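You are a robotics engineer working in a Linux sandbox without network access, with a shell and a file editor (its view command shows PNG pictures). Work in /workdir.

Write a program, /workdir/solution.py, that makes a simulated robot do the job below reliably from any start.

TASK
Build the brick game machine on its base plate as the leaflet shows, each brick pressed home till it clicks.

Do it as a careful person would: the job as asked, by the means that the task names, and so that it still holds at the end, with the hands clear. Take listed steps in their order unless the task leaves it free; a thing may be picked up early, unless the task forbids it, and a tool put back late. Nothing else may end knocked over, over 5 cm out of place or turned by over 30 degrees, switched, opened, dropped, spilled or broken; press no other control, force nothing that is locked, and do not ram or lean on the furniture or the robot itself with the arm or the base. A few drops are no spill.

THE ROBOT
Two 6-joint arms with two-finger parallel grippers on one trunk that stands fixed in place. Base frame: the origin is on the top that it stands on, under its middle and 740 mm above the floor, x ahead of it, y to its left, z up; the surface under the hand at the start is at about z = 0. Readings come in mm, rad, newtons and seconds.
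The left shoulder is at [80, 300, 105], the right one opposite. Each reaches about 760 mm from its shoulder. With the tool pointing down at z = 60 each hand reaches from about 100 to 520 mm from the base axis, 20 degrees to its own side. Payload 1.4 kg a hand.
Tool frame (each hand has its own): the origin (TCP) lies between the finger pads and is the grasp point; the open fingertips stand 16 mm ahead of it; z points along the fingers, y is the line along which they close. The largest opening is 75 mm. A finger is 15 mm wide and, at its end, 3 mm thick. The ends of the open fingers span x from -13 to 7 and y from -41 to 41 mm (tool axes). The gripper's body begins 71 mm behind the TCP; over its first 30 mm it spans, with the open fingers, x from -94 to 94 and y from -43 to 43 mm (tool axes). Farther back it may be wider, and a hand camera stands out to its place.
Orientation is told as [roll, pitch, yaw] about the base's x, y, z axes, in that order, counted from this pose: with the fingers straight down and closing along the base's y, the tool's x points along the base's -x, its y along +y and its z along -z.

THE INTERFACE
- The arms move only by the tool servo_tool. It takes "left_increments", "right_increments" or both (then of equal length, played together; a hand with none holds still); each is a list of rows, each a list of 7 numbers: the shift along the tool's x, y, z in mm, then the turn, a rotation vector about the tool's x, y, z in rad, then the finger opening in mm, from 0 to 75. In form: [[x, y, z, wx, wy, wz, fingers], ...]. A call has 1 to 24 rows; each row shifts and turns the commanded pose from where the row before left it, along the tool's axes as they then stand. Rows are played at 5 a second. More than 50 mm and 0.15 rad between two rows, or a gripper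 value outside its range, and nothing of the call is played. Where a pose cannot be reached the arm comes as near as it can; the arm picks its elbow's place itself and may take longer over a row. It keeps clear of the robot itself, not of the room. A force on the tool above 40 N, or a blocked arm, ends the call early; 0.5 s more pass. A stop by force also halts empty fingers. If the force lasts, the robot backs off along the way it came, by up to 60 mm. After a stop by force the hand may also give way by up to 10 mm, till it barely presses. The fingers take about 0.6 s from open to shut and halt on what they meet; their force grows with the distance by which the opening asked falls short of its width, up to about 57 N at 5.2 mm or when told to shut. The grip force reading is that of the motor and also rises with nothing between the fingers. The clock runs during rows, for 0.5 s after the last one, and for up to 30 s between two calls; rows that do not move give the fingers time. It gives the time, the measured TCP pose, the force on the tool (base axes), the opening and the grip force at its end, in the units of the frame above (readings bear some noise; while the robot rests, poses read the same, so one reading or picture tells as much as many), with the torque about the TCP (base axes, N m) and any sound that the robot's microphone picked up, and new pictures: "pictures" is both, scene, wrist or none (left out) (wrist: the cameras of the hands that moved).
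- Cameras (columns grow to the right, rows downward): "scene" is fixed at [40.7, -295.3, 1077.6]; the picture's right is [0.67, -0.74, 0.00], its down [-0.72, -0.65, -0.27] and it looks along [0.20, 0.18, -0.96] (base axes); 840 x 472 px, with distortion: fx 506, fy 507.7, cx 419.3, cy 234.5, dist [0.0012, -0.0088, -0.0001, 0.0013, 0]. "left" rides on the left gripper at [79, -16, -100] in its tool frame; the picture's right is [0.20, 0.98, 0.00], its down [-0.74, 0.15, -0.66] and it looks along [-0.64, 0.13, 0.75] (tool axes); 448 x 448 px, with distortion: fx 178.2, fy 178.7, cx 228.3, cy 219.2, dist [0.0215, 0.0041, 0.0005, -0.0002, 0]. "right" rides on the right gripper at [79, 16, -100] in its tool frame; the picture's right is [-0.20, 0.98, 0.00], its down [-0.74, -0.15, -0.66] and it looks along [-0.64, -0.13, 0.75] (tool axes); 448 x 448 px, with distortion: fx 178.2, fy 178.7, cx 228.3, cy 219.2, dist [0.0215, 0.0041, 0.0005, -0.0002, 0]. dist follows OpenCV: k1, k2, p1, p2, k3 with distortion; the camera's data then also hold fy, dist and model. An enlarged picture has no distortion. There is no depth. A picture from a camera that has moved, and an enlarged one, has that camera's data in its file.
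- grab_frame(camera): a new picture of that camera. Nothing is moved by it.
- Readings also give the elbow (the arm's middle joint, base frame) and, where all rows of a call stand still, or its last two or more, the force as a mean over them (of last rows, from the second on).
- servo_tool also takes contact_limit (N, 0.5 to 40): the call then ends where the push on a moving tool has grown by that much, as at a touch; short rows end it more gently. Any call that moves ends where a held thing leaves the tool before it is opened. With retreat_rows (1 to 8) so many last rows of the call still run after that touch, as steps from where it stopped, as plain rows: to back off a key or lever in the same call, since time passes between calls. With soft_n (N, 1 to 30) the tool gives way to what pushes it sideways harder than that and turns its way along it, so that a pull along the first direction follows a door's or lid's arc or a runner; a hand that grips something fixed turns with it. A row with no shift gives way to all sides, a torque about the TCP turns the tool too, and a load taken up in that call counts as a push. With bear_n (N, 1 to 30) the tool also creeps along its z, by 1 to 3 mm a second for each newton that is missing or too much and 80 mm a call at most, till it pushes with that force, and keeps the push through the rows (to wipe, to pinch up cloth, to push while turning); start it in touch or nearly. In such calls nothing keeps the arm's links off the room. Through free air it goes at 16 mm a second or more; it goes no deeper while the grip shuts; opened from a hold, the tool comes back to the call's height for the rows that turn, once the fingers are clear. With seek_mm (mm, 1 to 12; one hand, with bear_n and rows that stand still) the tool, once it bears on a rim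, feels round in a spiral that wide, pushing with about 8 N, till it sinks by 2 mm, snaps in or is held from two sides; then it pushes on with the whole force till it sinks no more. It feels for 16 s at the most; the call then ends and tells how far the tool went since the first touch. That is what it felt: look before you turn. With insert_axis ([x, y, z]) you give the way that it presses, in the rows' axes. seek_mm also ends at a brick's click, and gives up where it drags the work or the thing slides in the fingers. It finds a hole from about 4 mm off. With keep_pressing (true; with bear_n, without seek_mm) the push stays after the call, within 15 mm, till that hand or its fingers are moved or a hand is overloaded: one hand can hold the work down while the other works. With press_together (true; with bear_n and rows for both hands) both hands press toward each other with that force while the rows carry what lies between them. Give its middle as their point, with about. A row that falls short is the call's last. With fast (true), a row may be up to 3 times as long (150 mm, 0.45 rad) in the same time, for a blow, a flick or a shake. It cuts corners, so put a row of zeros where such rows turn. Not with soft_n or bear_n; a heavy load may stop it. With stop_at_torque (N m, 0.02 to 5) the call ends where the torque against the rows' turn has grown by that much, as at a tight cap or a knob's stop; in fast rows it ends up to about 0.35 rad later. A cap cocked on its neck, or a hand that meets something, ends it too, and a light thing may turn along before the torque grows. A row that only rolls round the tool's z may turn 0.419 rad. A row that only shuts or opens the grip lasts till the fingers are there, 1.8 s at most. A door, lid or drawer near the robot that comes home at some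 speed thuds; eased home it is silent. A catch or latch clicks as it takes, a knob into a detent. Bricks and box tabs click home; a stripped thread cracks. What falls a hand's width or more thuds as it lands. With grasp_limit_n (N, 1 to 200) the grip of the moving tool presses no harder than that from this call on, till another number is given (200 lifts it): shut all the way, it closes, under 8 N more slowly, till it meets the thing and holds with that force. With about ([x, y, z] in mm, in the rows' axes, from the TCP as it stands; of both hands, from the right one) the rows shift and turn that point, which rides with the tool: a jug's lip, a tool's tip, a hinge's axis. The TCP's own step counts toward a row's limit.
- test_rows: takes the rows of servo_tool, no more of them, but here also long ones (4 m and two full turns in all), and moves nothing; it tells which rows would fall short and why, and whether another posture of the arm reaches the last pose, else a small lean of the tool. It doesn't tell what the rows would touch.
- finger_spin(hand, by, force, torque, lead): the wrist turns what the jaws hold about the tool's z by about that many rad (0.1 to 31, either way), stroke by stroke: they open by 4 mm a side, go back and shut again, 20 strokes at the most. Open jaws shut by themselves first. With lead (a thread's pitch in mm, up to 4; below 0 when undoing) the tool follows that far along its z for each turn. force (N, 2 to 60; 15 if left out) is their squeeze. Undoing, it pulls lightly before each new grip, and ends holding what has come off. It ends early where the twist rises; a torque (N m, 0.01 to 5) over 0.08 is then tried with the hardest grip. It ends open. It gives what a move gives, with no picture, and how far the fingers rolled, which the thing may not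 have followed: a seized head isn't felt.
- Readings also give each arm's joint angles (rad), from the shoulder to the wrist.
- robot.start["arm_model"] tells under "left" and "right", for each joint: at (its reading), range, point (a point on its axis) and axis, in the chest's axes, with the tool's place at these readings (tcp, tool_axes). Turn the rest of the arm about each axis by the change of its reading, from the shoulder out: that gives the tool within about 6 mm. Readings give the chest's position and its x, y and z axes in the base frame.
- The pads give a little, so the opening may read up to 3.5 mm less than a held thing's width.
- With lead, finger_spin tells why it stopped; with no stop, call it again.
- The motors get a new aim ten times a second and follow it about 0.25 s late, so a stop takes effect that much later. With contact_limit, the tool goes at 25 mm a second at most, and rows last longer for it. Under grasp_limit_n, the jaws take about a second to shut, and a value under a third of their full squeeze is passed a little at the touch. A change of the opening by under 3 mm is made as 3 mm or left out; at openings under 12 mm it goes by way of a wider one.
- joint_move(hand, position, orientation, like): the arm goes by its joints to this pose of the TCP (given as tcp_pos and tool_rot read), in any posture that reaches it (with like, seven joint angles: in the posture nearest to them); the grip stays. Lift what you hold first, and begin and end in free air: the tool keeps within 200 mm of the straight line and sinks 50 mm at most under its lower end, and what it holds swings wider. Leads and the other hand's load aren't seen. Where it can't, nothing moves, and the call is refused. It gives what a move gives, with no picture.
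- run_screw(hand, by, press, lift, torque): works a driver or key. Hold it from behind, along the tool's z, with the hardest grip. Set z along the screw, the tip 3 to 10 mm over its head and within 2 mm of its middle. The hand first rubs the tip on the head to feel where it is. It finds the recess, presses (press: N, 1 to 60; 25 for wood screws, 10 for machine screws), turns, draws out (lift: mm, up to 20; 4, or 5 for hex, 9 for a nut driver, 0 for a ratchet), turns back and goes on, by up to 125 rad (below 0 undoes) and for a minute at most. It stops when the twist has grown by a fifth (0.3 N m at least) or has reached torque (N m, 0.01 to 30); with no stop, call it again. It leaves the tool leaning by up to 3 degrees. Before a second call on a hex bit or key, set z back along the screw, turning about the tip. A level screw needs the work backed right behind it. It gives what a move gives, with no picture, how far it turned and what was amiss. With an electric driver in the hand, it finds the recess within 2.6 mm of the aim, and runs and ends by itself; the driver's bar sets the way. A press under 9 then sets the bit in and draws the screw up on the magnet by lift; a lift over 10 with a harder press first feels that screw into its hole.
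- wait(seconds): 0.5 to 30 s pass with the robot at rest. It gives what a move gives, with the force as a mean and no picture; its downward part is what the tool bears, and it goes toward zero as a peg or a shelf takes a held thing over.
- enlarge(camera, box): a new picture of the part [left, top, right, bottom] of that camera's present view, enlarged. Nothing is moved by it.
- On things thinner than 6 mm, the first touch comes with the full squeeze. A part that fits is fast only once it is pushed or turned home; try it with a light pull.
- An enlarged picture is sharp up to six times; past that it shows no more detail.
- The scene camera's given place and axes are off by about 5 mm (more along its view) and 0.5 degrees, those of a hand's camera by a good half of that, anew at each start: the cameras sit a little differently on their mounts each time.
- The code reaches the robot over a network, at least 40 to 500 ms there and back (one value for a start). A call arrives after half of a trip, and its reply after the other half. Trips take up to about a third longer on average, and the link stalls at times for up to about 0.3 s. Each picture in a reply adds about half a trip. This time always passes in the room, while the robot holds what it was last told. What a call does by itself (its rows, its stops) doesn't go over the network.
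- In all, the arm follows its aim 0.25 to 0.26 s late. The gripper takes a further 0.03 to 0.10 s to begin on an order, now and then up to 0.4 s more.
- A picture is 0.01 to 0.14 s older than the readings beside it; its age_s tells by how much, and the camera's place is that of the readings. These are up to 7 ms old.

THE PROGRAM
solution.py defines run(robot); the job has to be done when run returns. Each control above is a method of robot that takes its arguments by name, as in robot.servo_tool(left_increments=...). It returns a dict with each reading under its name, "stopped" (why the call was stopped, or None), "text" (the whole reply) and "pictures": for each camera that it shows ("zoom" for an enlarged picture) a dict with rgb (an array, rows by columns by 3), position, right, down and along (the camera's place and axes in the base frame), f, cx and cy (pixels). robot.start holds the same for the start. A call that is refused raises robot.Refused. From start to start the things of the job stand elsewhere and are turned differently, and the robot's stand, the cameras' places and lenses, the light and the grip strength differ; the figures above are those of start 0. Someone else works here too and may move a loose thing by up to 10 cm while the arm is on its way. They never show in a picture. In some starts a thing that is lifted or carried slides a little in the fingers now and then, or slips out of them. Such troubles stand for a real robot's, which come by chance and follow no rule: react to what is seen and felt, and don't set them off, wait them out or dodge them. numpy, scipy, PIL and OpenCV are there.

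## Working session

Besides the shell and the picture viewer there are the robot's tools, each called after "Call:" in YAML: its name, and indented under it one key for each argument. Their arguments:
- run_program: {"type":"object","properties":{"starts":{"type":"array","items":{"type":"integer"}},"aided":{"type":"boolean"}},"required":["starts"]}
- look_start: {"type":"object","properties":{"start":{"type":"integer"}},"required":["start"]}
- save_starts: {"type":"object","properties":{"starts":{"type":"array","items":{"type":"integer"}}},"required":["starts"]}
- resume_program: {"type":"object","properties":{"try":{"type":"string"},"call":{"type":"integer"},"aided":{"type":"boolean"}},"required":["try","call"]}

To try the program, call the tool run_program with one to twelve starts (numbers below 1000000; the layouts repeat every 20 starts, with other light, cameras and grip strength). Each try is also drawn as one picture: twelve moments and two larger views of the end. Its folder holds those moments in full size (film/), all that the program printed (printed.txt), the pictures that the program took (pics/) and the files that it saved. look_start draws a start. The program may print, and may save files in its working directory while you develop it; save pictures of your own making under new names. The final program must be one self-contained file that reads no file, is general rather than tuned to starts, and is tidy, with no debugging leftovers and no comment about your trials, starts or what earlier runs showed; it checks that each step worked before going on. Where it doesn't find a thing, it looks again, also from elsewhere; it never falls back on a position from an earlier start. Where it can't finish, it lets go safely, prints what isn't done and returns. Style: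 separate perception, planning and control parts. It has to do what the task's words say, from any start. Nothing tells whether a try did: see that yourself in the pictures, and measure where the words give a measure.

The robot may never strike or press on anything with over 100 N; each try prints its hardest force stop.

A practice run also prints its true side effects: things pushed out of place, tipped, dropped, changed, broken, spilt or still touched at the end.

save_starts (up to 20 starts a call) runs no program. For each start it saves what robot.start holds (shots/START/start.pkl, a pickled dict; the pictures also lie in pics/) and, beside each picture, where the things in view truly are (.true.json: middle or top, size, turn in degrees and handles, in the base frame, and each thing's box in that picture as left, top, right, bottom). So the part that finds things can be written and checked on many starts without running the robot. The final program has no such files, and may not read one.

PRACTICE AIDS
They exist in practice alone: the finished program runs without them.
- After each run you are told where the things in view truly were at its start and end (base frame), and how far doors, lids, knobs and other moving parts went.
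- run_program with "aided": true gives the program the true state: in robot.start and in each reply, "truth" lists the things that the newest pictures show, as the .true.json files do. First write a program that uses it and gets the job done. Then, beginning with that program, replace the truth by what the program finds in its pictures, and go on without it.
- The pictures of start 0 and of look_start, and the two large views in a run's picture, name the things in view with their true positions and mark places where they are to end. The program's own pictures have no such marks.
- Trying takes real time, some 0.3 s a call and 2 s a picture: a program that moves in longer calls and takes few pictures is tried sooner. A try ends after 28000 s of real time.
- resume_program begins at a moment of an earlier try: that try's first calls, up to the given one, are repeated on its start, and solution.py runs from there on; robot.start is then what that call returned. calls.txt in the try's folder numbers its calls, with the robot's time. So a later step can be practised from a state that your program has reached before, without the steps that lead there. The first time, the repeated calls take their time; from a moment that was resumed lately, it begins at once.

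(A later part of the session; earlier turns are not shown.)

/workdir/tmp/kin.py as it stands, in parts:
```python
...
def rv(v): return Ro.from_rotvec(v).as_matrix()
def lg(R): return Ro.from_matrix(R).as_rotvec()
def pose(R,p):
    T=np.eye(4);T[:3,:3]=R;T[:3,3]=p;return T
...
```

View /workdir/tmp/a.png

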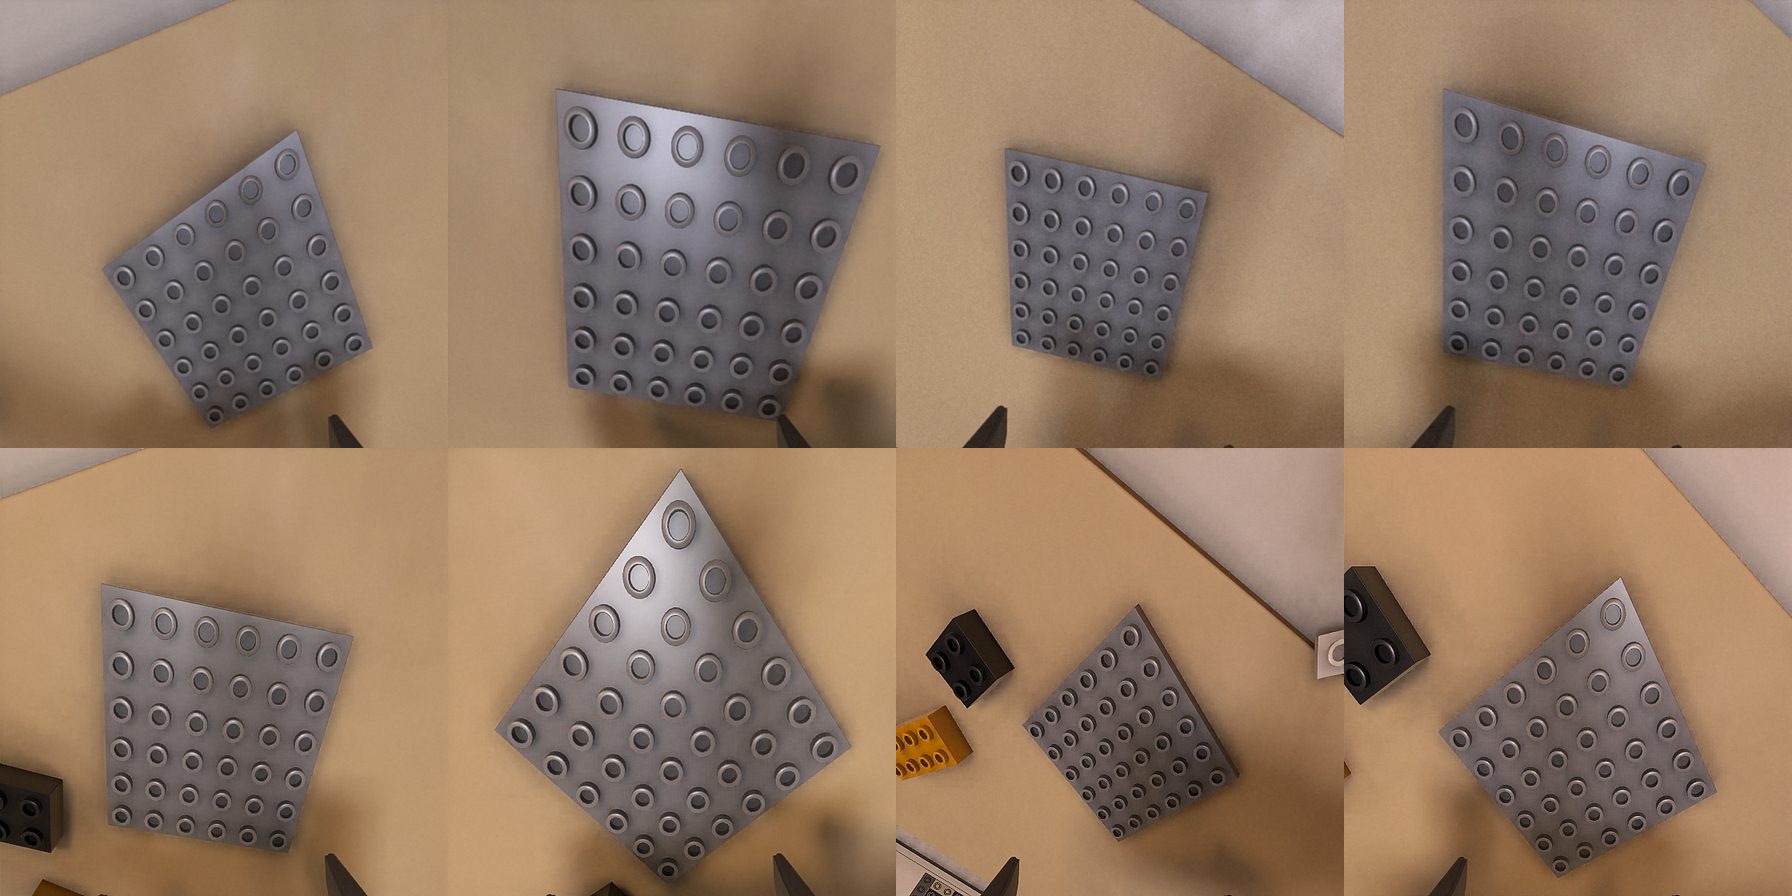

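```bash
cd /workdir; cat > tmp/fitplate.py <<'EOF'
import sys;sys.path.insert(0,'tmp')
from kin import *
import pickle,cv2
from scipy.ndimage import map_coordinates
from scipy.optimize import least_squares
np.set_printoptions(precision=2,suppress=True,linewidth=200)
def camT(p): return pose(Ro.from_matrix(np.array([p['right'],p['down'],p['along']]).T).as_matrix(),p['position'])
def proj(p,T,X):
    Y=X@T[:3,:3].T+T[:3,3];return Y[...,:2]/Y[...,2:]*p['f']+[p['cx'],p['cy']]
def samp(img,uv): 
    sh=uv.shape[:-1];u=uv.reshape(-1,uv.shape[-2],2).astype(np.float32)
    return cv2.remap(img,u[...,0],u[...,1],cv2.INTER_CUBIC,borderMode=cv2.BORDER_REPLICATE).reshape(*sh,-1)
def fit(p,T,X,D,rads=(12,6,3,2,2)):
    img=np.log(cv2.GaussianBlur(p['rgb'].astype(np.float32),(0,0),.7)+10)
    for rad in rads:
        uv=proj(p,T,X);t=proj(p,T,X+D*.01)-uv;t/=np.linalg.norm(t,axis=1)[:,None];n=t[:,::-1]*[1,-1]
        s=np.arange(-rad-.5,rad+.6,.25);v=samp(img,uv[:,None]+n[:,None]*s[:,None])
        g=np.linalg.norm(v[:,4:]-v[:,:-4],axis=2);s=s[2:-2];k=g.argmax(1);ok=(uv>3).all(1)&(uv<444).all(1)&(k>0)&(k<len(s)-1)
        tg=uv+n*s[k][:,None]
        f=lambda x:((proj(p,T@pose(rv(x[3:]/50),x[:3]),X)-tg)*n).sum(1)[ok]
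        r=least_squares(f,np.zeros(6),loss='cauchy',f_scale=max(.4,rad/6));T=T@pose(rv(r.x[3:]/50),r.x[:3])
    return T,np.median(abs(r.fun))
def outline(T,a=47.9):
    c=np.linalg.inv(T)[:3,3];X=[];D=[]
    for k in range(4):
        R=rv([0,0,k*np.pi/2]);z=-6.4 if c@R[:,0]>a else 0
        for y in np.linspace(-45,45,30):X.append(R@[a,y,z]);D.append(R[:,1])
    return np.array(X),np.array(D)
G=np.array([[x,y,0] for x in np.arange(-40,41,16) for y in np.arange(-40,41,16)],float)
def circ(r,z,n=16):
    a=np.arange(n)*2*np.pi/n;c,s=np.cos(a),np.sin(a)
    return (G[:,None]+np.c_[r*c,r*s,z+0*a]).reshape(-1,3),np.tile(np.c_[-s,c,0*a],(36,1))
def first(p,W):
    T0=np.linalg.inv(camT(p))@W
    im=cv2.GaussianBlur(p['rgb'].astype(np.float32),(0,0),1);b=im[...,2]/im[...,0]
    m=((b>np.median(b)+.2)).astype(np.uint8);m=cv2.morphologyEx(m,cv2.MORPH_OPEN,np.ones((3,3)))
    cs=cv2.findContours(m,0,1)[0];u=proj(p,T0,np.zeros(3));c=max(cs,key=lambda c:cv2.pointPolygonTest(c,tuple(u),True))
    c=cv2.approxPolyN(cv2.convexHull(c),4).reshape(-1,2).astype(float)
    X=np.array([[48,48,0],[-48,48,0],[-48,-48,0],[48,-48,0.]]);e=proj(p,T0,X);e+=c.mean(0)-e.mean(0)
    c=c[np.linalg.norm(e[:,None]-c,axis=2).argmin(1)]
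    x=least_squares(lambda x:(proj(p,T0@pose(rv(x[3:]/50),x[:3]),X)-c).ravel(),np.zeros(6)).x
    T=T0@pose(rv(x[3:]/50),x[:3])
    T,e=fit(p,T,*outline(T));return fit(p,T,*outline(T),rads=(3,2))
if __name__=='__main__':
    rs=np.arange(2,5.6,.1);zs=np.arange(-1,6,.1);H=np.zeros((len(zs),len(rs)))
    for s in (18,16):
        A=pickle.load(open(f'runs/006_start{s}/log.pkl','rb'));L=[e for e in A if e['kind']=='pic']
        t=[t for t in L[0]['truth'] if 'base plate' in t['name']][0]
        W=pose(rv([0,0,np.radians(t['yaw'])]),[*t['centre'][:2],15.4])
        for i,e in enumerate(L):
            p=e['p'];T,err=first(p,W);e['T']=T;e['W']=W;e['err']=err
            Ct=W@np.linalg.inv(T);C=camT(p)
            if i%4==0:print(e['h'],round(err,2),Ct[:3,3]-C[:3,3],np.degrees(lg(Ct[:3,:3]@C[:3,:3].T)))
            if err<.15 and i%2:
                img=np.log(p['rgb'].astype(np.float32)+10)
                for a,z in enumerate(zs):
                    for b,r in enumerate(rs):
                        X,D=circ(r,z);uv=proj(p,T,X);tt=proj(p,T,X+D*.01)-uv;tt/=np.linalg.norm(tt,axis=1)[:,None];n=tt[:,::-1]*[1,-1]
                        v=samp(img,np.stack([uv+n*.4,uv-n*.4],1));H[a,b]+=np.linalg.norm(v[:,0]-v[:,1],axis=1).mean()
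        pickle.dump(A,open(f'tmp/cal{s}.pkl','wb'))
    from scipy.ndimage import maximum_filter
    for a,b in zip(*np.nonzero(H==maximum_filter(H,3))):print('peak r,z',rs[b],zs[a],H[a,b])
    cv2.imwrite('tmp/a.png',cv2.applyColorMap(cv2.resize((255*(H-H.min())/np.ptp(H)).astype(np.uint8)[::-1],None,fx=8,fy=8),cv2.COLORMAP_JET))
EOF
python3 tmp/fitplate.py
```

```text
right 0.17 [ 1.35  2.77 -1.73] [-0.04  1.49 -2.1 ]
right 0.24 [ 61.63 -73.29 -48.63] [21.57 21.72  2.34]
right 0.22 [ 5.87  0.53 -1.78] [ 0.2   1.88 -2.13]
right 0.0 [121246.66 170498.69 -21661.23] [-114.93   13.63  -51.2 ]
right 0.29 [ 42.86 -34.39 -27.2 ] [ 8.76 18.36  0.18]
right 0.24 [ 5.86  1.52 -1.95] [ 0.31  1.56 -2.14]
left 0.29 [ 82.88  35.23 -20.34] [-9.1  24.35  0.28]
left 0.21 [-4.   -1.17 -3.92] [ 1.88 -0.8  -0.34]
left 0.2 [-2.23  1.   -2.88] [ 1.19 -1.17  0.34]
left 0.55 [-98.58 -85.03 -19.84] [ 28.78 -34.21   3.31]
left 0.73 [ -85.24 -108.02  -31.65] [ 38.72 -31.34  -3.98]
right 0.05 [-5.86  6.51 -6.1 ] [-1.2  -2.87  1.42]
right 0.27 [ 54.55 -63.59 -40.14] [22.19 16.7   2.54]
right 0.04 [-2.62  3.8  -3.67] [-0.75 -2.35  1.25]
right 0.21 [-3101.16   808.9   -418.8 ] [-57.1  -80.58   8.95]
right 0.22 [-22.41  20.88 -10.08] [-5.26 -7.34  1.35]
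right 0.24 [-4.88  7.97 -5.12] [-1.22 -2.96  0.99]
left 0.22 [-15.09  -5.94   0.63] [-0.28 -2.9  -2.21]
left 0.78 [-63.46 -72.38 -28.65] [ 16.59 -16.28  -1.  ]
left 0.26 [-47.6  -24.22   2.87] [  4.31 -12.83  -3.44]
left 0.25 [-52.78 -49.33 -18.58] [ 11.56 -13.12  -3.82]
left 0.22 [-50.38 -45.88 -20.25] [ 11.09 -12.64  -3.73]
peak r,z 4.100000000000001 -1.0 3.756543844938278
peak r,z 4.700000000000003 0.2999999999999998 3.843210220336914
peak r,z 4.8000000000000025 0.49999999999999956 3.841290205717087
peak r,z 3.000000000000001 0.7999999999999996 3.9608667194843292
peak r,z 4.400000000000002 1.1999999999999993 3.7861998230218887
peak r,z 2.7000000000000006 1.3999999999999995 3.9431314319372177
peak r,z 2.6000000000000005 1.6999999999999993 3.9470516741275787
peak r,z 3.5000000000000013 1.7999999999999994 3.9473520666360855
peak r,z 3.8000000000000016 2.3999999999999995 3.9680073112249374
peak r,z 4.3000000000000025 3.299999999999999 3.8187547773122787
peak r,z 4.600000000000002 4.099999999999999 3.860175982117653
peak r,z 2.900000000000001 4.199999999999999 4.203908875584602
```

View /workdir/tmp/a.png

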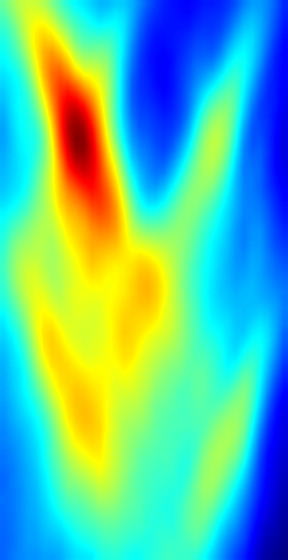

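```bash
cd /workdir; python3 - <<'EOF'
import re
s=open('tmp/fitplate.py').read()
a=s.index('def first');b=s.index("if __name__")
s=s[:a]+'''def first(p,W):
    T0=np.linalg.inv(camT(p))@W
    im=cv2.GaussianBlur(p['rgb'].astype(np.float32),(0,0),1.5);b=np.log(im[...,2]/im[...,0])
    X,D=outline(T0);N=np.cross(D,[0,0,1]);best=None
    for yaw in np.radians(np.arange(-6,7,1.5)):
        T=T0@pose(rv([0,0,yaw]),[0,0,0]);ui=proj(p,T,X-N*2);uo=proj(p,T,X+N*2)
        sh=np.mgrid[-50:51:2,-50:51:2].reshape(2,-1).T
        sc=(samp(b,ui+sh[:,None])-samp(b,uo+sh[:,None]))[...,0].mean(1)
        if best is None or sc.max()>best[0]: best=sc.max(),T,sh[sc.argmax()]
    T=pose(rv(np.array([-best[2][1],best[2][0],0])/p['f']),[0,0,0])@best[1]
    q=dict(p);q['rgb']=np.exp(np.dstack([b,b,b]))*100
    T,e=fit(q,T,*outline(T),rads=(10,6,3));return fit(p,T,*outline(T),rads=(2,2))
'''+s[b:]
s=s.replace("err<.15","err<.3").replace("g=np.linalg.norm(v[:,4:]-v[:,:-4],axis=2);s=s[2:-2]","g=np.linalg.norm(v[:,4:]-v[:,:-4],axis=2);s=s[2:-2]").replace("r=least_squares(f,np.zeros(6),","r=least_squares(f,np.zeros(6),jac='3-point',")
open('tmp/fitplate.py','w').write(s)
EOF
python3 tmp/fitplate.py
```

```text
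right 0.23 [-0.66  0.79 -2.73] [ 0.41  0.92 -1.97]
right 0.2 [ -4.26 -10.76  -8.3 ] [-0.22  1.45 -2.26]
right 0.21 [ 6.68 -0.13 -1.51] [ 0.4   2.14 -2.15]
right 0.25 [-4.14 -4.68 -7.16] [-0.57  1.44 -2.19]
right 0.22 [ -3.91 -10.28  -8.77] [-0.86  1.3  -2.29]
right 0.2 [ 6.26  1.43 -1.78] [ 0.33  1.67 -2.11]
left 0.25 [ 0.61 -0.06  2.41] [ 1.85 -1.49  0.32]
left 0.2 [-3.77 -1.61 -3.97] [ 2.04 -0.73 -0.34]
left 0.07 [-2.35  0.99 -2.95] [ 1.19 -1.21  0.34]
left 0.33 [ 1.19  0.92 -0.07] [ 1.53 -0.51 -0.32]
left 0.25 [ 0.22  0.49 -0.75] [ 1.58 -0.86  0.34]
right 0.07 [-5.86  6.46 -6.12] [-1.18 -2.87  1.43]
right 0.19 [-5.71  5.46  1.56] [-0.47 -2.08  0.95]
right 0.03 [-2.67  3.87 -3.74] [-0.78 -2.36  1.27]
right 0.24 [-4.49  6.45 -2.61] [-0.07 -2.14  1.58]
right 0.06 [-4.06  4.8  -3.41] [-1.   -2.53  1.58]
right 0.22 [-5.02  8.02 -5.22] [-1.22 -3.    0.97]
left 0.87 [20.91  6.01  3.28] [-5.69 10.51 -3.83]
left 0.24 [-16.8  -15.6    3.04] [ 0.74 -2.99 -2.42]
left 0.27 [-9.43 -3.52 -3.07] [-1.51 -2.76 -2.59]
left 0.16 [-15.98 -14.18   2.6 ] [ 0.63 -2.94 -2.35]
left 0.25 [-18.27 -12.13   2.16] [ 0.26 -3.41 -2.7 ]
peak r,z 3.8000000000000016 -1.0 13.208047844469547
peak r,z 4.100000000000001 -1.0 13.201494462788105
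peak r,z 3.000000000000001 0.7999999999999996 14.042265251278877
peak r,z 2.900000000000001 3.999999999999999 17.356625124812126
```

```bash
cd /workdir; cat > tmp/v.py <<'EOF'
import sys;sys.path.insert(0,'tmp')
from fitplate import *
out=[]
for s,i in ((18,0),(16,5),(16,23)):
    e=[e for e in pickle.load(open(f'tmp/cal{s}.pkl','rb')) if e['kind']=='pic'][i];p=e['p'];T=e['T']
    c=proj(p,T,np.array([38,38,0.])).astype(int);c=np.clip(c,45,403);o=c-45
    im=cv2.resize(p['rgb'][o[1]:o[1]+90,o[0]:o[0]+90,::-1],None,fx=6,fy=6,interpolation=cv2.INTER_NEAREST)
    for X in (outline(T)[0],circ(2.9,4.2,8)[0]):
        for u in proj(p,T,X): cv2.circle(im,tuple(((u-o+.5)*6).astype(int)),1,(0,255,0),-1)
    out.append(im);print(e['err'],p['f'],p['cx'],p['cy'])
cv2.imwrite('tmp/a.png',np.hstack(out))
EOF
python3 tmp/v.py
```

```text
0.23271911512931973 402.0 224.5 483.3
0.03266126840479757 402.0 224.5 483.3
0.15569575466020213 402.0 224.5 483.3
```

View /workdir/tmp/a.png

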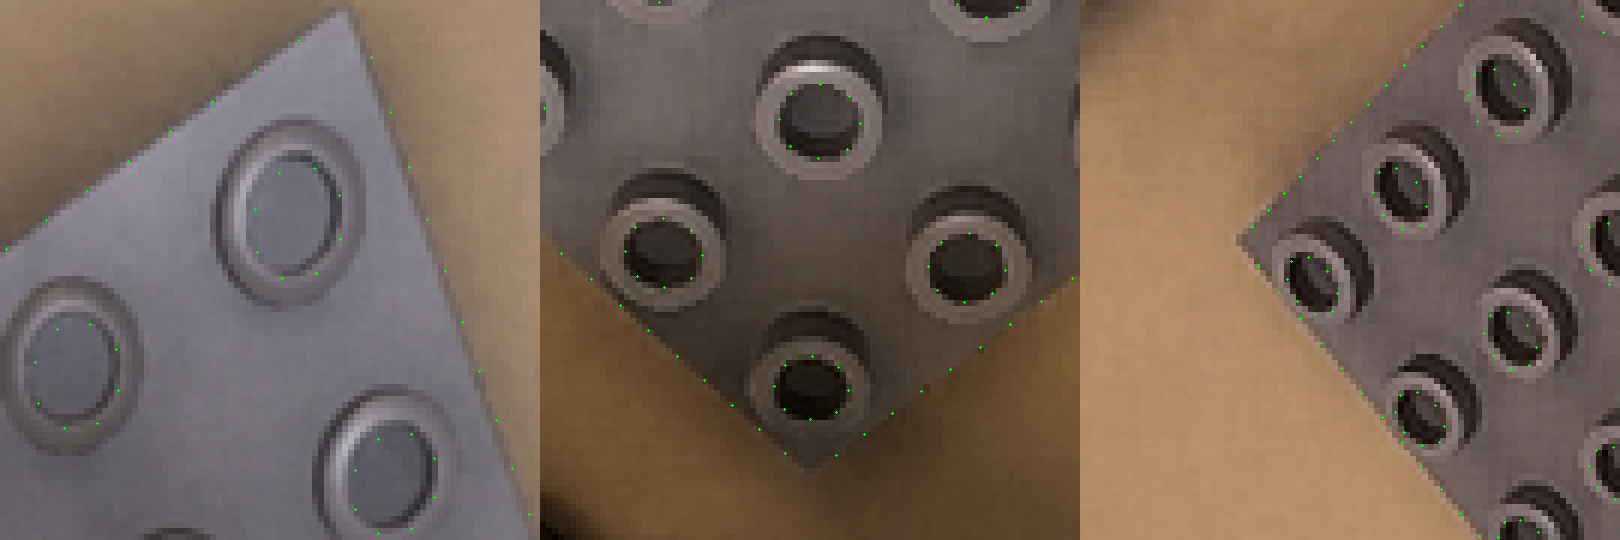

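```bash
cd /workdir; cat > src/00_head.py <<'EOF'
"""Builds the brick game machine of the leaflet on its base plate.

Lengths are in mm, angles in rad, forces in N. A pose is a 4 x 4 matrix; a
twist is a shift followed by a rotation vector, both in the axes of the pose
that it changes.
"""
import itertools
from dataclasses import dataclass, field

import cv2
import numpy as np
from scipy.optimize import least_squares
from scipy.spatial import ConvexHull
from scipy.spatial.transform import Rotation
EOF
cat > src/10_geometry.py <<'EOF'


# =============================================================================
# Geometry
# =============================================================================

X, Y, Z = np.eye(3)
ORIGIN = np.zeros(3)


def rot(vector):
    return cv2.Rodrigues(np.asarray(vector, float))[0]


def rotvec(matrix):
    return Rotation.from_matrix(matrix).as_rotvec()


def pose(rotation=None, position=ORIGIN):
    result = np.eye(4)
    if rotation is not None:
        result[:3, :3] = rotation
    result[:3, 3] = position
    return result


def shift(vector):
    return pose(None, vector)


def turn(vector):
    return pose(rot(vector))


def inverse(frame):
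    return pose(frame[:3, :3].T, -frame[:3, :3].T @ frame[:3, 3])


def apply(frame, points):
    return np.asarray(points) @ frame[:3, :3].T + frame[:3, 3]


def twisted(frame, twist):
    return frame @ pose(rot(twist[3:]), twist[:3])


def twist_between(start, end):
    step = inverse(start) @ end
    return np.r_[step[:3, 3], rotvec(step[:3, :3])]


def norm(vectors):
    return np.linalg.norm(vectors, axis=-1)


def unit(vectors):
    return vectors / np.maximum(norm(vectors), 1e-9)[..., None]


def wrap(angle, period=2 * np.pi):
    return (angle + period / 2) % period - period / 2


def heading(frame):
    return np.arctan2(frame[1, 0], frame[0, 0])


def ring(count):
    angles = (np.arange(count) + 0.5) * 2 * np.pi / count
    return np.c_[np.cos(angles), np.sin(angles), np.zeros(count)]


def box(low, high):
    return np.array(list(itertools.product(*zip(low, high))), float)


class Solid:
    """A convex body, given by its corners and the planes of its faces."""

    def __init__(self, corners, planes=None):
        self.corners = np.asarray(corners, float)
        if planes is None:
            planes = np.unique(ConvexHull(self.corners).equations.round(6) + 0.0, axis=0)
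        self.planes = planes

    def moved(self, frame):
        normals = self.planes[:, :3] @ frame[:3, :3].T
        return Solid(apply(frame, self.corners), np.c_[normals, self.planes[:, 3] - normals @ frame[:3, 3]])

    def distance(self, points):
        """How far the points lie outside of the farthest face plane."""
        return (points @ self.planes[:, :3].T + self.planes[:, 3]).max(-1)

    def blocks(self, points, eye, margin):
        """Whether the body, grown by the margin, lies between the points and the eye."""
        height = points @ self.planes[:, :3].T + self.planes[:, 3] - margin
        slope = (eye - points) @ self.planes[:, :3].T
        slope[np.abs(slope) < 1e-9] = 1e-9
        crossing = -height / slope
        enter = np.where(slope < 0, crossing, 0).max(1)
        leave = np.where(slope > 0, crossing, 1).min(1)
        return np.maximum(enter, 0) < np.minimum(leave, 1)
EOF
cat > src/20_kit.py <<'EOF'


# =============================================================================
# The kit and the leaflet
# =============================================================================

PITCH = 16.0
BRICK_HEIGHT = 19.2
PLATE_HEIGHT = 6.4
SLOPE_LIP = 3.2
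SIDE_PLAY = 0.1
STUD_HEIGHT = 4.2
STUD_RADIUS = 4.7
HOLE_RADIUS = 2.9
BOARD_HEIGHT = 9.0


class Kind:
    """A sort of piece. Its frame lies in the middle of its foot, x along it and z up."""

    def __init__(self, name, colour, length, width, height, form="box"):
        self.name, self.colour, self.height, self.form = name, colour, height, form
        self.half = np.array([length, width]) * PITCH / 2 - SIDE_PLAY
        a, b = self.half
        corners = box([-a, -b, 0], [a, b, height])
        self.studs = np.array([[(i - (length - 1) / 2) * PITCH, (j - (width - 1) / 2) * PITCH, height]
                               for i in range(length) for j in range(width)])
        self.symmetry = 4 if length == width else 2
        if form == "slope":
            profile = [(-b, 0), (-b, SLOPE_LIP), (0, height), (b, height), (b, 0)]
            corners = [(x, y, z) for x in (-a, a) for y, z in profile]
            self.studs = self.studs[self.studs[:, 1] > 0]
            self.symmetry = 1
        elif form == "round":
            corners = np.r_[ring(24) * a, ring(24) * a + height * Z]
            self.symmetry = 24
        self.solid = Solid(corners)
        self.centre = height / 2 * Z
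        stud_tops = self.studs[:, None] + ring(8) * (STUD_RADIUS - 0.5) + STUD_HEIGHT * Z
        self.extremes = np.r_[self.solid.corners, stud_tops.reshape(-1, 3)]


BASE_PLATE = Kind("grey base plate", "grey", 6, 6, PLATE_HEIGHT)
PURPLE_2X4 = Kind("purple 2x4 brick", "purple", 4, 2, BRICK_HEIGHT)
PURPLE_1X4 = Kind("purple 1x4 brick", "purple", 4, 1, BRICK_HEIGHT)
PURPLE_1X2 = Kind("purple 1x2 brick", "purple", 2, 1, BRICK_HEIGHT)
PURPLE_PLATE = Kind("purple 2x4 plate", "purple", 4, 2, PLATE_HEIGHT)
BLACK_2X2 = Kind("black 2x2 brick", "black", 2, 2, BRICK_HEIGHT)
BLACK_PLATE = Kind("black 2x4 plate", "black", 4, 2, PLATE_HEIGHT)
TEAL_2X4 = Kind("teal 2x4 brick", "teal", 4, 2, BRICK_HEIGHT)
TEAL_SLOPE = Kind("teal sloped brick", "teal", 4, 2, BRICK_HEIGHT, "slope")
YELLOW_2X4 = Kind("yellow 2x4 brick", "yellow", 4, 2, BRICK_HEIGHT)
WHITE_PLATE = Kind("white 1x2 plate", "white", 2, 1, PLATE_HEIGHT)
RED_ROUND = Kind("red round brick", "red", 1, 1, BRICK_HEIGHT, "round")


@dataclass(eq=False)
class Part:
    """A piece at its place in the frame of the base plate."""
    kind: Kind
    frame: np.ndarray
    step: int = 0


def leaflet_part(step, kind, columns, rows, bricks_below, plates_below=0):
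    """Columns count 0 to 5 from the left, rows 0 to 5 from the machine's front."""
    position = [(np.mean(columns) - 2.5) * PITCH, (np.mean(rows) - 2.5) * PITCH,
                bricks_below * BRICK_HEIGHT + (1 + plates_below) * PLATE_HEIGHT]
    runs_backward = np.ptp(rows) > np.ptp(columns)
    return Part(kind, pose(rot(Z * np.pi / 2 * runs_backward), position), step)


LEAFLET = [
    Part(BASE_PLATE, pose(), 1),
    leaflet_part(2, PURPLE_2X4, (1, 4), (3, 4), 0),
    leaflet_part(2, PURPLE_2X4, (1, 4), (1, 2), 0),
    leaflet_part(3, PURPLE_2X4, (1, 4), (3, 4), 1),
    leaflet_part(3, BLACK_2X2, (2, 3), (1, 2), 1),
    leaflet_part(4, PURPLE_1X2, (1, 1), (1, 2), 1),
    leaflet_part(4, PURPLE_1X2, (4, 4), (1, 2), 1),
    leaflet_part(5, PURPLE_2X4, (1, 2), (1, 4), 2),
    leaflet_part(5, PURPLE_2X4, (3, 4), (1, 4), 2),
    leaflet_part(6, TEAL_SLOPE, (1, 4), (2, 3), 3),
    leaflet_part(6, PURPLE_1X4, (1, 4), (4, 4), 3),
    leaflet_part(7, BLACK_PLATE, (1, 4), (0, 1), 3),
    leaflet_part(8, WHITE_PLATE, (3, 4), (0, 0), 3, 1),
    leaflet_part(8, RED_ROUND, (1, 1), (0, 0), 3, 1),
    leaflet_part(9, TEAL_2X4, (1, 4), (3, 4), 4),
    leaflet_part(10, YELLOW_2X4, (1, 4), (2, 3), 5),
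    leaflet_part(10, PURPLE_1X4, (1, 4), (4, 4), 5),
    leaflet_part(11, PURPLE_PLATE, (1, 4), (3, 4), 6),
]
EOF
cat > src/30_edges.py <<'EOF'


# =============================================================================
# Perception: fitting brick models to the edges in a picture
# =============================================================================

EDGE, SMOOTH, RIM, STUD_FOOT = range(4)
DIRECTIONS = 16


class Picture:
    """An undistorted picture with its camera."""

    def __init__(self, data):
        self.rgb = np.ascontiguousarray(data["rgb"])
        self.f = data["f"]
        self.centre = np.array([data["cx"], data["cy"]])
        if "dist" in data:
            given = np.array([[self.f, 0, data["cx"]], [0, data["fy"], data["cy"]], [0, 0, 1]])
            square = np.array([[self.f, 0, data["cx"]], [0, self.f, data["cy"]], [0, 0, 1]])
            maps = cv2.initUndistortRectifyMap(given, np.asarray(data["dist"], float), None, square,
                                               self.rgb.shape[1::-1], cv2.CV_32FC1)
            self.rgb = cv2.remap(self.rgb, *maps, cv2.INTER_CUBIC, borderMode=cv2.BORDER_REPLICATE)
        axes = np.array([data["right"], data["down"], data["along"]]).T
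        self.frame = pose(rot(rotvec(axes)), data["position"])
        self.size = np.array(self.rgb.shape[1::-1])
        self.smooth = cv2.GaussianBlur(self.rgb.astype(np.float32), (0, 0), 0.8)
        self.slopes = [cv2.Sobel(self.smooth, -1, *order, scale=1 / 8) for order in ((1, 0), (0, 1))]
        self.grain = max(0.25, float(np.median(norm(self.slopes[0][::3, ::3]))))
        self._edge_maps = {}

    def project(self, points):
        """Pixels of points given in the camera's axes."""
        return points[..., :2] / np.maximum(points[..., 2:], 1.0) * self.f + self.centre

    def rays(self, pixels):
        flat = (np.asarray(pixels, float) - self.centre) / self.f
        return np.concatenate([flat, np.ones_like(flat[..., :1])], -1)

    def on_level(self, pixels, height):
        """Where the rays of the pixels meet a level plane of the base frame."""
        rays = self.rays(pixels) @ self.frame[:3, :3].T
        return self.frame[:3, 3] + rays * (height - self.frame[2, 3]) / np.minimum(rays[..., 2:], -1e-3)

    def contains(self, pixels, margin=2):
        return ((pixels >= margin) & (pixels <= self.size - 1 - margin)).all(-1)

    def motion(self, frame, points):
        """Pixels of a body's points, and how they change with a twist of the body."""
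        seen = apply(frame, points)
        by_shift = np.zeros((len(points), 2, 3))
        by_shift[:, 0, 0] = by_shift[:, 1, 1] = 1
        by_shift[:, :, 2] = -seen[:, :2] / seen[:, 2:]
        by_shift = by_shift @ frame[:3, :3] * (self.f / seen[:, 2])[:, None, None]
        return self.project(seen), np.concatenate([by_shift, np.cross(points[:, None], by_shift)], 2)

    def sureness(self, slope, colour):
        """From 0 to 1: how clearly a slope of colour stands out from grain and shading."""
        level = 2.2 * self.grain + 0.012 * colour.mean(-1)
        return slope ** 2 / (slope ** 2 + level ** 2)

    def edge_maps(self, blur):
        """Nearness of edges: a map for each direction of brightening, then for each line direction."""
        if blur not in self._edge_maps:
            dx, dy = self.slopes
            angle = 0.5 * np.arctan2(2 * (dx * dy).sum(2), (dx * dx - dy * dy).sum(2))
            across = dx * np.cos(angle)[..., None] + dy * np.sin(angle)[..., None]
            slope = norm(across)
            rows, columns = np.indices(slope.shape, np.float32)
            crest = np.ones(slope.shape, bool)
            for side in (-1, 1):
                crest &= slope >= cv2.remap(slope, columns + side * np.cos(angle), rows + side * np.sin(angle),
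                                            cv2.INTER_LINEAR)
            weight = crest * self.sureness(slope, self.smooth) ** 2
            angle = angle + np.float32(np.pi) * (across.sum(2) < 0)
            maps = []
            for index in range(DIRECTIONS):
                agreement = np.clip(1.5 - np.abs(wrap(angle * (DIRECTIONS / 2 / np.pi) - index, DIRECTIONS)), 0, 1)
                maps.append(cv2.GaussianBlur(weight * agreement, (0, 0), blur) * blur * 2.5)
            maps = np.array(maps)
            maps = np.minimum(np.r_[maps, maps[:DIRECTIONS // 2] + maps[DIRECTIONS // 2:]], 1)
            maps[:, [0, -1]] = maps[:, :, [0, -1]] = 0
            self._edge_maps[blur] = maps
        return self._edge_maps[blur]


def sample(image, pixels):
    pixels = pixels.astype(np.float32)
    return cv2.remap(image, pixels[..., 0], pixels[..., 1], cv2.INTER_CUBIC, borderMode=cv2.BORDER_REPLICATE)


class Outline:
    """Points along the edges and stud rims of joined parts."""

    def __init__(self, parts):
        self.solids = [part.kind.solid.moved(part.frame) for part in parts]
        studs = np.concatenate([apply(part.frame, part.kind.studs) for part in parts])
        self.studs = studs[self.depth(studs + Z) < 0]
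        rows = [row for part, solid in zip(parts, self.solids) for row in self._edges(part, solid, parts)]
        for stud, outward in itertools.product(self.studs, ring(12)):
            along = np.cross(Z, outward)
            rows.append([*stud + outward * HOLE_RADIUS + STUD_HEIGHT * Z, *along, *Z, *Z, RIM])
            rows.append([*stud + outward * STUD_RADIUS, *along, *outward, *Z, STUD_FOOT])
        rows = np.array(rows)
        self.points, self.along, self.face_a, self.face_b = np.split(rows[:, :12], 4, 1)
        self.sort = rows[:, 12].astype(int)

    def depth(self, points):
        return -np.min([solid.distance(points) for solid in self.solids], 0)

    def _edges(self, part, solid, parts):
        alike = [other for owner, other in zip(parts, self.solids)
                 if owner is not part and owner.kind.colour == part.kind.colour]
        on_face = np.abs(solid.corners @ solid.planes[:, :3].T + solid.planes[:, 3]) < 1e-3
        for i, j in itertools.combinations(range(len(solid.corners)), 2):
            faces = solid.planes[on_face[i] & on_face[j], :3]
            if len(faces) < 2:
                continue
            span = solid.corners[j] - solid.corners[i]
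            count = max(1, round(norm(span) / 2.2))
            points = solid.corners[i] + np.outer((np.arange(count) + 0.5) / count, span)
            for other in alike:
                points = points[other.distance(points) > 0.5]
            for point in points:
                yield [*point, *unit(span), *faces[0], *faces[1], SMOOTH if faces[0] @ faces[1] > 0.9 else EDGE]

    def visible(self, frame, screens=()):
        """Indices of the points in sight; the frame and the screening solids are in the camera's axes."""
        eye = inverse(frame)[:3, 3]
        view = unit(eye - self.points)
        a, b = (view * self.face_a).sum(1), (view * self.face_b).sum(1)
        facing = np.choose(self.sort, [np.maximum(a, b) > 0.04, a * b < 0, a > 0.35, (a > 0.2) & (b > 0.2)])
        index = np.flatnonzero(facing)
        for solid in self.solids:
            index = index[~solid.blocks(self.points[index], eye, -0.05)]
        for solid in screens:
            index = index[~solid.blocks(apply(frame, self.points[index]), ORIGIN, 1.0)]
        offset = self.points[index, None] - self.studs
        ray = view[index, None]
        rise = np.where(np.abs(ray[..., 2]) < 1e-6, 1e-6, ray[..., 2])
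        ends = np.sort([-offset[..., 2] / rise, (STUD_HEIGHT - 0.3 - offset[..., 2]) / rise], 0)
        nearest = -(offset * ray)[..., :2].sum(2) / np.maximum((ray[..., :2] ** 2).sum(2), 1e-9)
        nearest = np.clip(nearest, np.maximum(ends[0], 1.0), ends[1])
        behind_stud = (ends[1] > 1.0) & (norm((offset + nearest[..., None] * ray)[..., :2]) < STUD_RADIUS + 0.15)
        return index[~behind_stud.any(1)]


@dataclass
class Fit:
    frame: np.ndarray        # the body in the camera's axes
    score: float             # share of its outline that lies on edges
    rim_score: float         # the same for the stud rims alone
    information: np.ndarray  # inverse covariance of a twist of the body, from the picture alone
    count: int               # outline points in sight


class Fitter:
    """Finds the pose of an outline in a picture, from a guess with given standard deviations."""

    def __init__(self, picture, outline, screens=()):
        self.picture, self.outline, self.screens = picture, outline, screens

    def _layout(self, frame, index=None):
        """Visible points: indices, pixels, pixel motion and normals (outward at the studs)."""
        if index is None:
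            index = self.outline.visible(frame, self.screens)
            index = index[self.picture.contains(self.picture.project(apply(frame, self.outline.points[index])))]
        pixels, motion = self.picture.motion(frame, self.outline.points[index])
        along = unit(np.einsum("nij,nj->ni", motion[:, :, :3], self.outline.along[index]))
        return index, pixels, motion, along[:, ::-1] * [-1, 1]

    def search(self, frame, covariance, keep=3):
        """The best distinct poses among many drawn around the guess."""
        index, pixels, motion, normals = self._layout(frame)
        if len(index) < 12:
            return [frame]
        random = np.random.default_rng(0)
        chosen = random.permutation(len(index))[:220]
        pixels, motion, normals = pixels[chosen], motion[chosen], normals[chosen]
        layer = np.round(np.arctan2(normals[:, 1], normals[:, 0]) * DIRECTIONS / 2 / np.pi).astype(int) % DIRECTIONS
        layer = np.where(self.outline.sort[index[chosen]] >= RIM, layer, DIRECTIONS + layer % (DIRECTIONS // 2))
        root = np.linalg.cholesky(covariance)
        _, reach, axes = np.linalg.svd((motion @ root).reshape(-1, 6) / np.sqrt(len(pixels)), full_matrices=False)
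        root = root @ axes.T
        effect = (motion @ root).astype(np.float32)
        width, height = self.picture.size
        maps = self.picture.edge_maps(2.0).ravel()

        def merit(draws):
            single = draws.astype(np.float32)
            u = np.clip(single @ effect[:, 0].T + np.float32(pixels[:, 0] + 0.5), 0, width - 1).astype(np.int32)
            v = np.clip(single @ effect[:, 1].T + np.float32(pixels[:, 1] + 0.5), 0, height - 1).astype(np.int32)
            return maps[(layer * height + v) * width + u].mean(1) - 0.004 * (draws ** 2).sum(1)

        count = int(np.clip(np.prod(1 + reach / 1.5) * 6, 300, 12000))
        draws = np.r_[np.zeros((1, 6)), random.normal(size=(count, 6)) * np.where(reach > 2, 1.2, 0.5)]
        merits = merit(draws)
        best = np.argsort(-merits)[:24]
        draws, merits = draws[best], merits[best]
        for step in (3, 2.5, 2, 1.5, 1.2, 1, 0.7, 0.5):
            trials = draws[:, None] + random.normal(size=(len(draws), 24, 6)) * np.minimum(0.6 * step / reach, 0.6)
            trials[:, 0] = draws
            results = merit(trials.reshape(-1, 6)).reshape(len(draws), -1)
            draws, merits = trials[np.arange(len(draws)), results.argmax(1)], results.max(1)
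        distinct = []
        for draw in draws[np.argsort(-merits)]:
            if all(norm((draw - other) * reach) > 3 for other in distinct):
                distinct.append(draw)
        return [twisted(frame, root @ draw) for draw in distinct[:keep]]

    def _crossings(self, index, pixels, normals, reach):
        """Edges that cross the normals: for each its point's number, its offset and its sureness."""
        steps = np.arange(-reach, reach + 0.01, 0.5)
        line = pixels[:, None] + normals[:, None] * steps[:, None]
        dx, dy = (sample(image, line) for image in self.picture.slopes)
        nx, ny = normals.T[..., None, None]
        across = dx * nx + dy * ny
        slope, aslant = norm(across), norm(dx * ny - dy * nx)
        wrong_way = (self.outline.sort[index] >= RIM)[:, None] & (across.sum(2) < 0)
        weight = self.picture.sureness(slope, sample(self.picture.smooth, line)) ** 2 * ~wrong_way
        weight *= np.exp(-(aslant / (0.6 * slope + 1e-6)) ** 2)
        owner, step = np.nonzero((slope[:, 1:-1] > slope[:, :-2]) & (slope[:, 1:-1] >= slope[:, 2:]))
        before, peak, after = (slope[owner, step + k] for k in range(3))
        offset = steps[step + 1] + 0.25 * (after - before) / (2 * peak - before - after)
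        return owner, offset, weight[owner, step + 1]

    def refine(self, frame, guess, covariance):
        stiffness = np.linalg.inv(covariance)
        for widths in ((2.0, 1.6, 1.3, 1.0), (1.0, 0.8, 0.6, 0.6, 0.5, 0.5, 0.5)):
            index, pixels, motion, normals = self._layout(frame)
            if len(index) < 12:
                return Fit(frame, 0.0, 0.0, np.zeros((6, 6)), len(index))
            owner, offset, sureness = self._crossings(index, pixels, normals, round(3 * widths[0]))
            effect = np.einsum("ni,nij->nj", normals, motion)[owner]
            strayed, twist = twist_between(guess, frame), np.zeros(6)
            for width in widths:
                weight = sureness * np.exp(-0.5 * ((offset - effect @ twist) / width) ** 2)
                weight /= np.bincount(owner, weight, len(index))[owner] + 0.2
                information = effect.T @ (effect * weight[:, None]) / width ** 2
                twist = np.linalg.solve(information + stiffness,
                                        effect.T @ (weight * offset) / width ** 2 - stiffness @ strayed)
            frame = twisted(frame, twist)
        match = np.zeros(len(index))
        np.maximum.at(match, owner, np.sqrt(sureness) * np.exp(-0.5 * ((offset - effect @ twist) / 0.7) ** 2))
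        rims = self.outline.sort[index] == RIM
        return Fit(frame, match.mean(), match[rims].mean() if rims.any() else match.mean(), information, len(index))

    def fit(self, guess, covariance, keep=3):
        fits = [self.refine(start, guess, covariance) for start in self.search(guess, covariance, keep)]
        return max(fits, key=lambda fit: fit.score)


def spread(shifts, turns, about=ORIGIN):
    """Covariance of a twist from standard deviations of shifts, and of turns about a point."""
    lever = np.eye(6)
    lever[:3, 3:] = np.cross(about, np.eye(3)).T
    return lever @ np.diag(np.r_[np.ones(3) * shifts, np.ones(3) * turns] ** 2) @ lever.T
EOF
cat > tmp/dev.py <<'EOF'
import glob,sys,pickle,time
for _f in sorted(glob.glob('/workdir/src/[0-8]*.py')): exec(compile(open(_f).read(),_f,'exec'))
np.set_printoptions(precision=2,suppress=True,linewidth=200)
def draw(pic,items,k=2,im=None):
    if im is None: im=cv2.resize(pic.rgb[...,::-1],None,fx=k,fy=k,interpolation=cv2.INTER_CUBIC)
    for o,T,scr,c in items:
        for u in pic.project(apply(T,o.points[o.visible(T,scr)])):
            cv2.circle(im,tuple(int(x) for x in np.clip(((u+.5)*k-.5)*16,-1e5,1e5)),10,c,-1,cv2.LINE_AA,4)
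    return im
def sheet(ims,cols,path='/workdir/tmp/a.png'):
    ims=list(ims)
    while len(ims)%cols: ims.append(ims[0]*0)
    cv2.imwrite(path,np.vstack([np.hstack(ims[i:i+cols]) for i in range(0,len(ims),cols)]))
EOF
cat > tmp/t1.py <<'EOF'
exec(open('/workdir/tmp/dev.py').read())
o=Outline(LEAFLET[:1])
for s in (18,16):
    A=pickle.load(open(f'tmp/cal{s}.pkl','rb'));L=[e for e in A if e['kind']=='pic']
    for i,e in enumerate(L):
        t=time.time();p=Picture(e['p']);W=e['W']@shift(-6.4*Z)
        G=inverse(p.frame)@W
        f=Fitter(p,o).fit(G,spread([8,8,4],.04))
        e['F']=f.frame;e['W0']=W;e['score']=f.score;e['I']=f.information
        Ct=W@inverse(f.frame);C=p.frame
        if i%3==0 or f.score<.7:print(s,i,e['h'],'%.2f %.2f'%(f.score,f.rim_score),Ct[:3,3]-C[:3,3],np.degrees(rotvec(Ct[:3,:3]@C[:3,:3].T)),'%.2fs'%(time.time()-t))
    pickle.dump(A,open(f'tmp/cal{s}.pkl','wb'))
EOF
python3 tmp/t1.py
```

```text
18 0 right 0.84 0.88 [ 2.6   2.57 -2.17] [-0.03  1.73 -2.01] 0.18s
18 3 right 0.86 0.93 [-5.13 -0.66 -5.13] [-0.96  1.51 -1.99] 0.13s
18 6 right 0.82 0.84 [-2.23  1.   -5.08] [-0.53  1.46 -2.27] 0.15s
18 9 right 0.89 0.92 [ 2.62  2.03 -4.63] [-0.28  1.82 -1.62] 0.15s
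18 12 right 0.84 0.87 [-4.29 -3.34 -7.12] [-0.95  1.38 -2.24] 0.14s
18 15 right 0.82 0.90 [-4.93 -3.74 -5.79] [-1.31  1.42 -2.13] 0.19s
18 18 right 0.84 0.87 [ 3.07  3.29 -2.61] [ 0.09  1.67 -2.23] 0.14s
18 21 right 0.87 0.93 [-3.32  0.29 -5.5 ] [-0.62  1.64 -2.05] 0.14s
18 24 left 0.74 0.79 [1.95 0.47 1.51] [ 1.64 -1.12  0.18] 0.15s
18 27 left 0.79 0.90 [ 0.47  1.59 -0.11] [ 1.9  -0.82 -0.25] 0.16s
18 30 left 0.81 0.86 [-2.15  0.   -3.69] [ 1.25 -0.83 -0.08] 0.16s
18 33 left 0.85 0.91 [-0.95  2.26 -4.9 ] [ 1.05 -0.69  0.04] 0.13s
18 36 left 0.76 0.82 [ 0.41  1.19 -0.87] [ 1.4  -0.81 -0.24] 0.15s
18 39 left 0.88 0.91 [-0.87  1.46 -1.44] [ 1.77 -0.31 -0.17] 0.16s
18 42 left 0.80 0.84 [-0.82  0.64 -3.26] [ 1.04 -0.64  0.27] 0.13s
16 0 right 0.84 0.87 [-1.32  5.2  -5.46] [-0.86 -1.75  1.39] 0.12s
16 3 right 0.90 0.94 [-3.33  5.76 -0.7 ] [-0.54 -2.29  0.81] 0.11s
16 6 right 0.81 0.83 [-2.68  6.75 -3.17] [-0.36 -1.98  0.97] 0.13s
16 9 right 0.93 0.95 [ 0.02  4.66 -2.73] [-0.67 -1.83  0.79] 0.13s
16 12 right 0.82 0.83 [-3.72  7.25 -2.74] [-0.28 -1.95  1.56] 0.15s
16 15 right 0.91 0.94 [-0.6   4.9  -3.77] [-0.59 -1.73  1.03] 0.12s
16 18 right 0.75 0.73 [-4.98  5.5   1.55] [-0.41 -1.94  1.08] 0.15s
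16 21 right 0.90 0.92 [-1.24  5.9  -5.09] [-0.12 -1.93  1.22] 0.14s
16 24 left 0.82 0.81 [-14.72  -5.95  -0.23] [-0.2  -2.92 -2.25] 0.15s
16 27 left 0.92 0.94 [-11.8   -1.47  -1.25] [ 0.17 -2.56 -1.74] 0.11s
16 30 left 0.84 0.86 [-15.85  -7.35   2.1 ] [-0.54 -2.57 -2.52] 0.17s
16 33 left 0.90 0.92 [-11.33   0.35  -1.7 ] [ 0.34 -3.14 -1.72] 0.12s
16 36 left 0.82 0.86 [-14.85 -10.08   2.75] [-0.32 -2.75 -2.41] 0.13s
16 39 left 0.89 0.95 [-16.11  -7.42  -1.35] [ 0.18 -2.5  -1.83] 0.15s
16 42 left 0.82 0.83 [-15.76  -8.28   2.11] [-0.31 -2.77 -2.48] 0.15s
```

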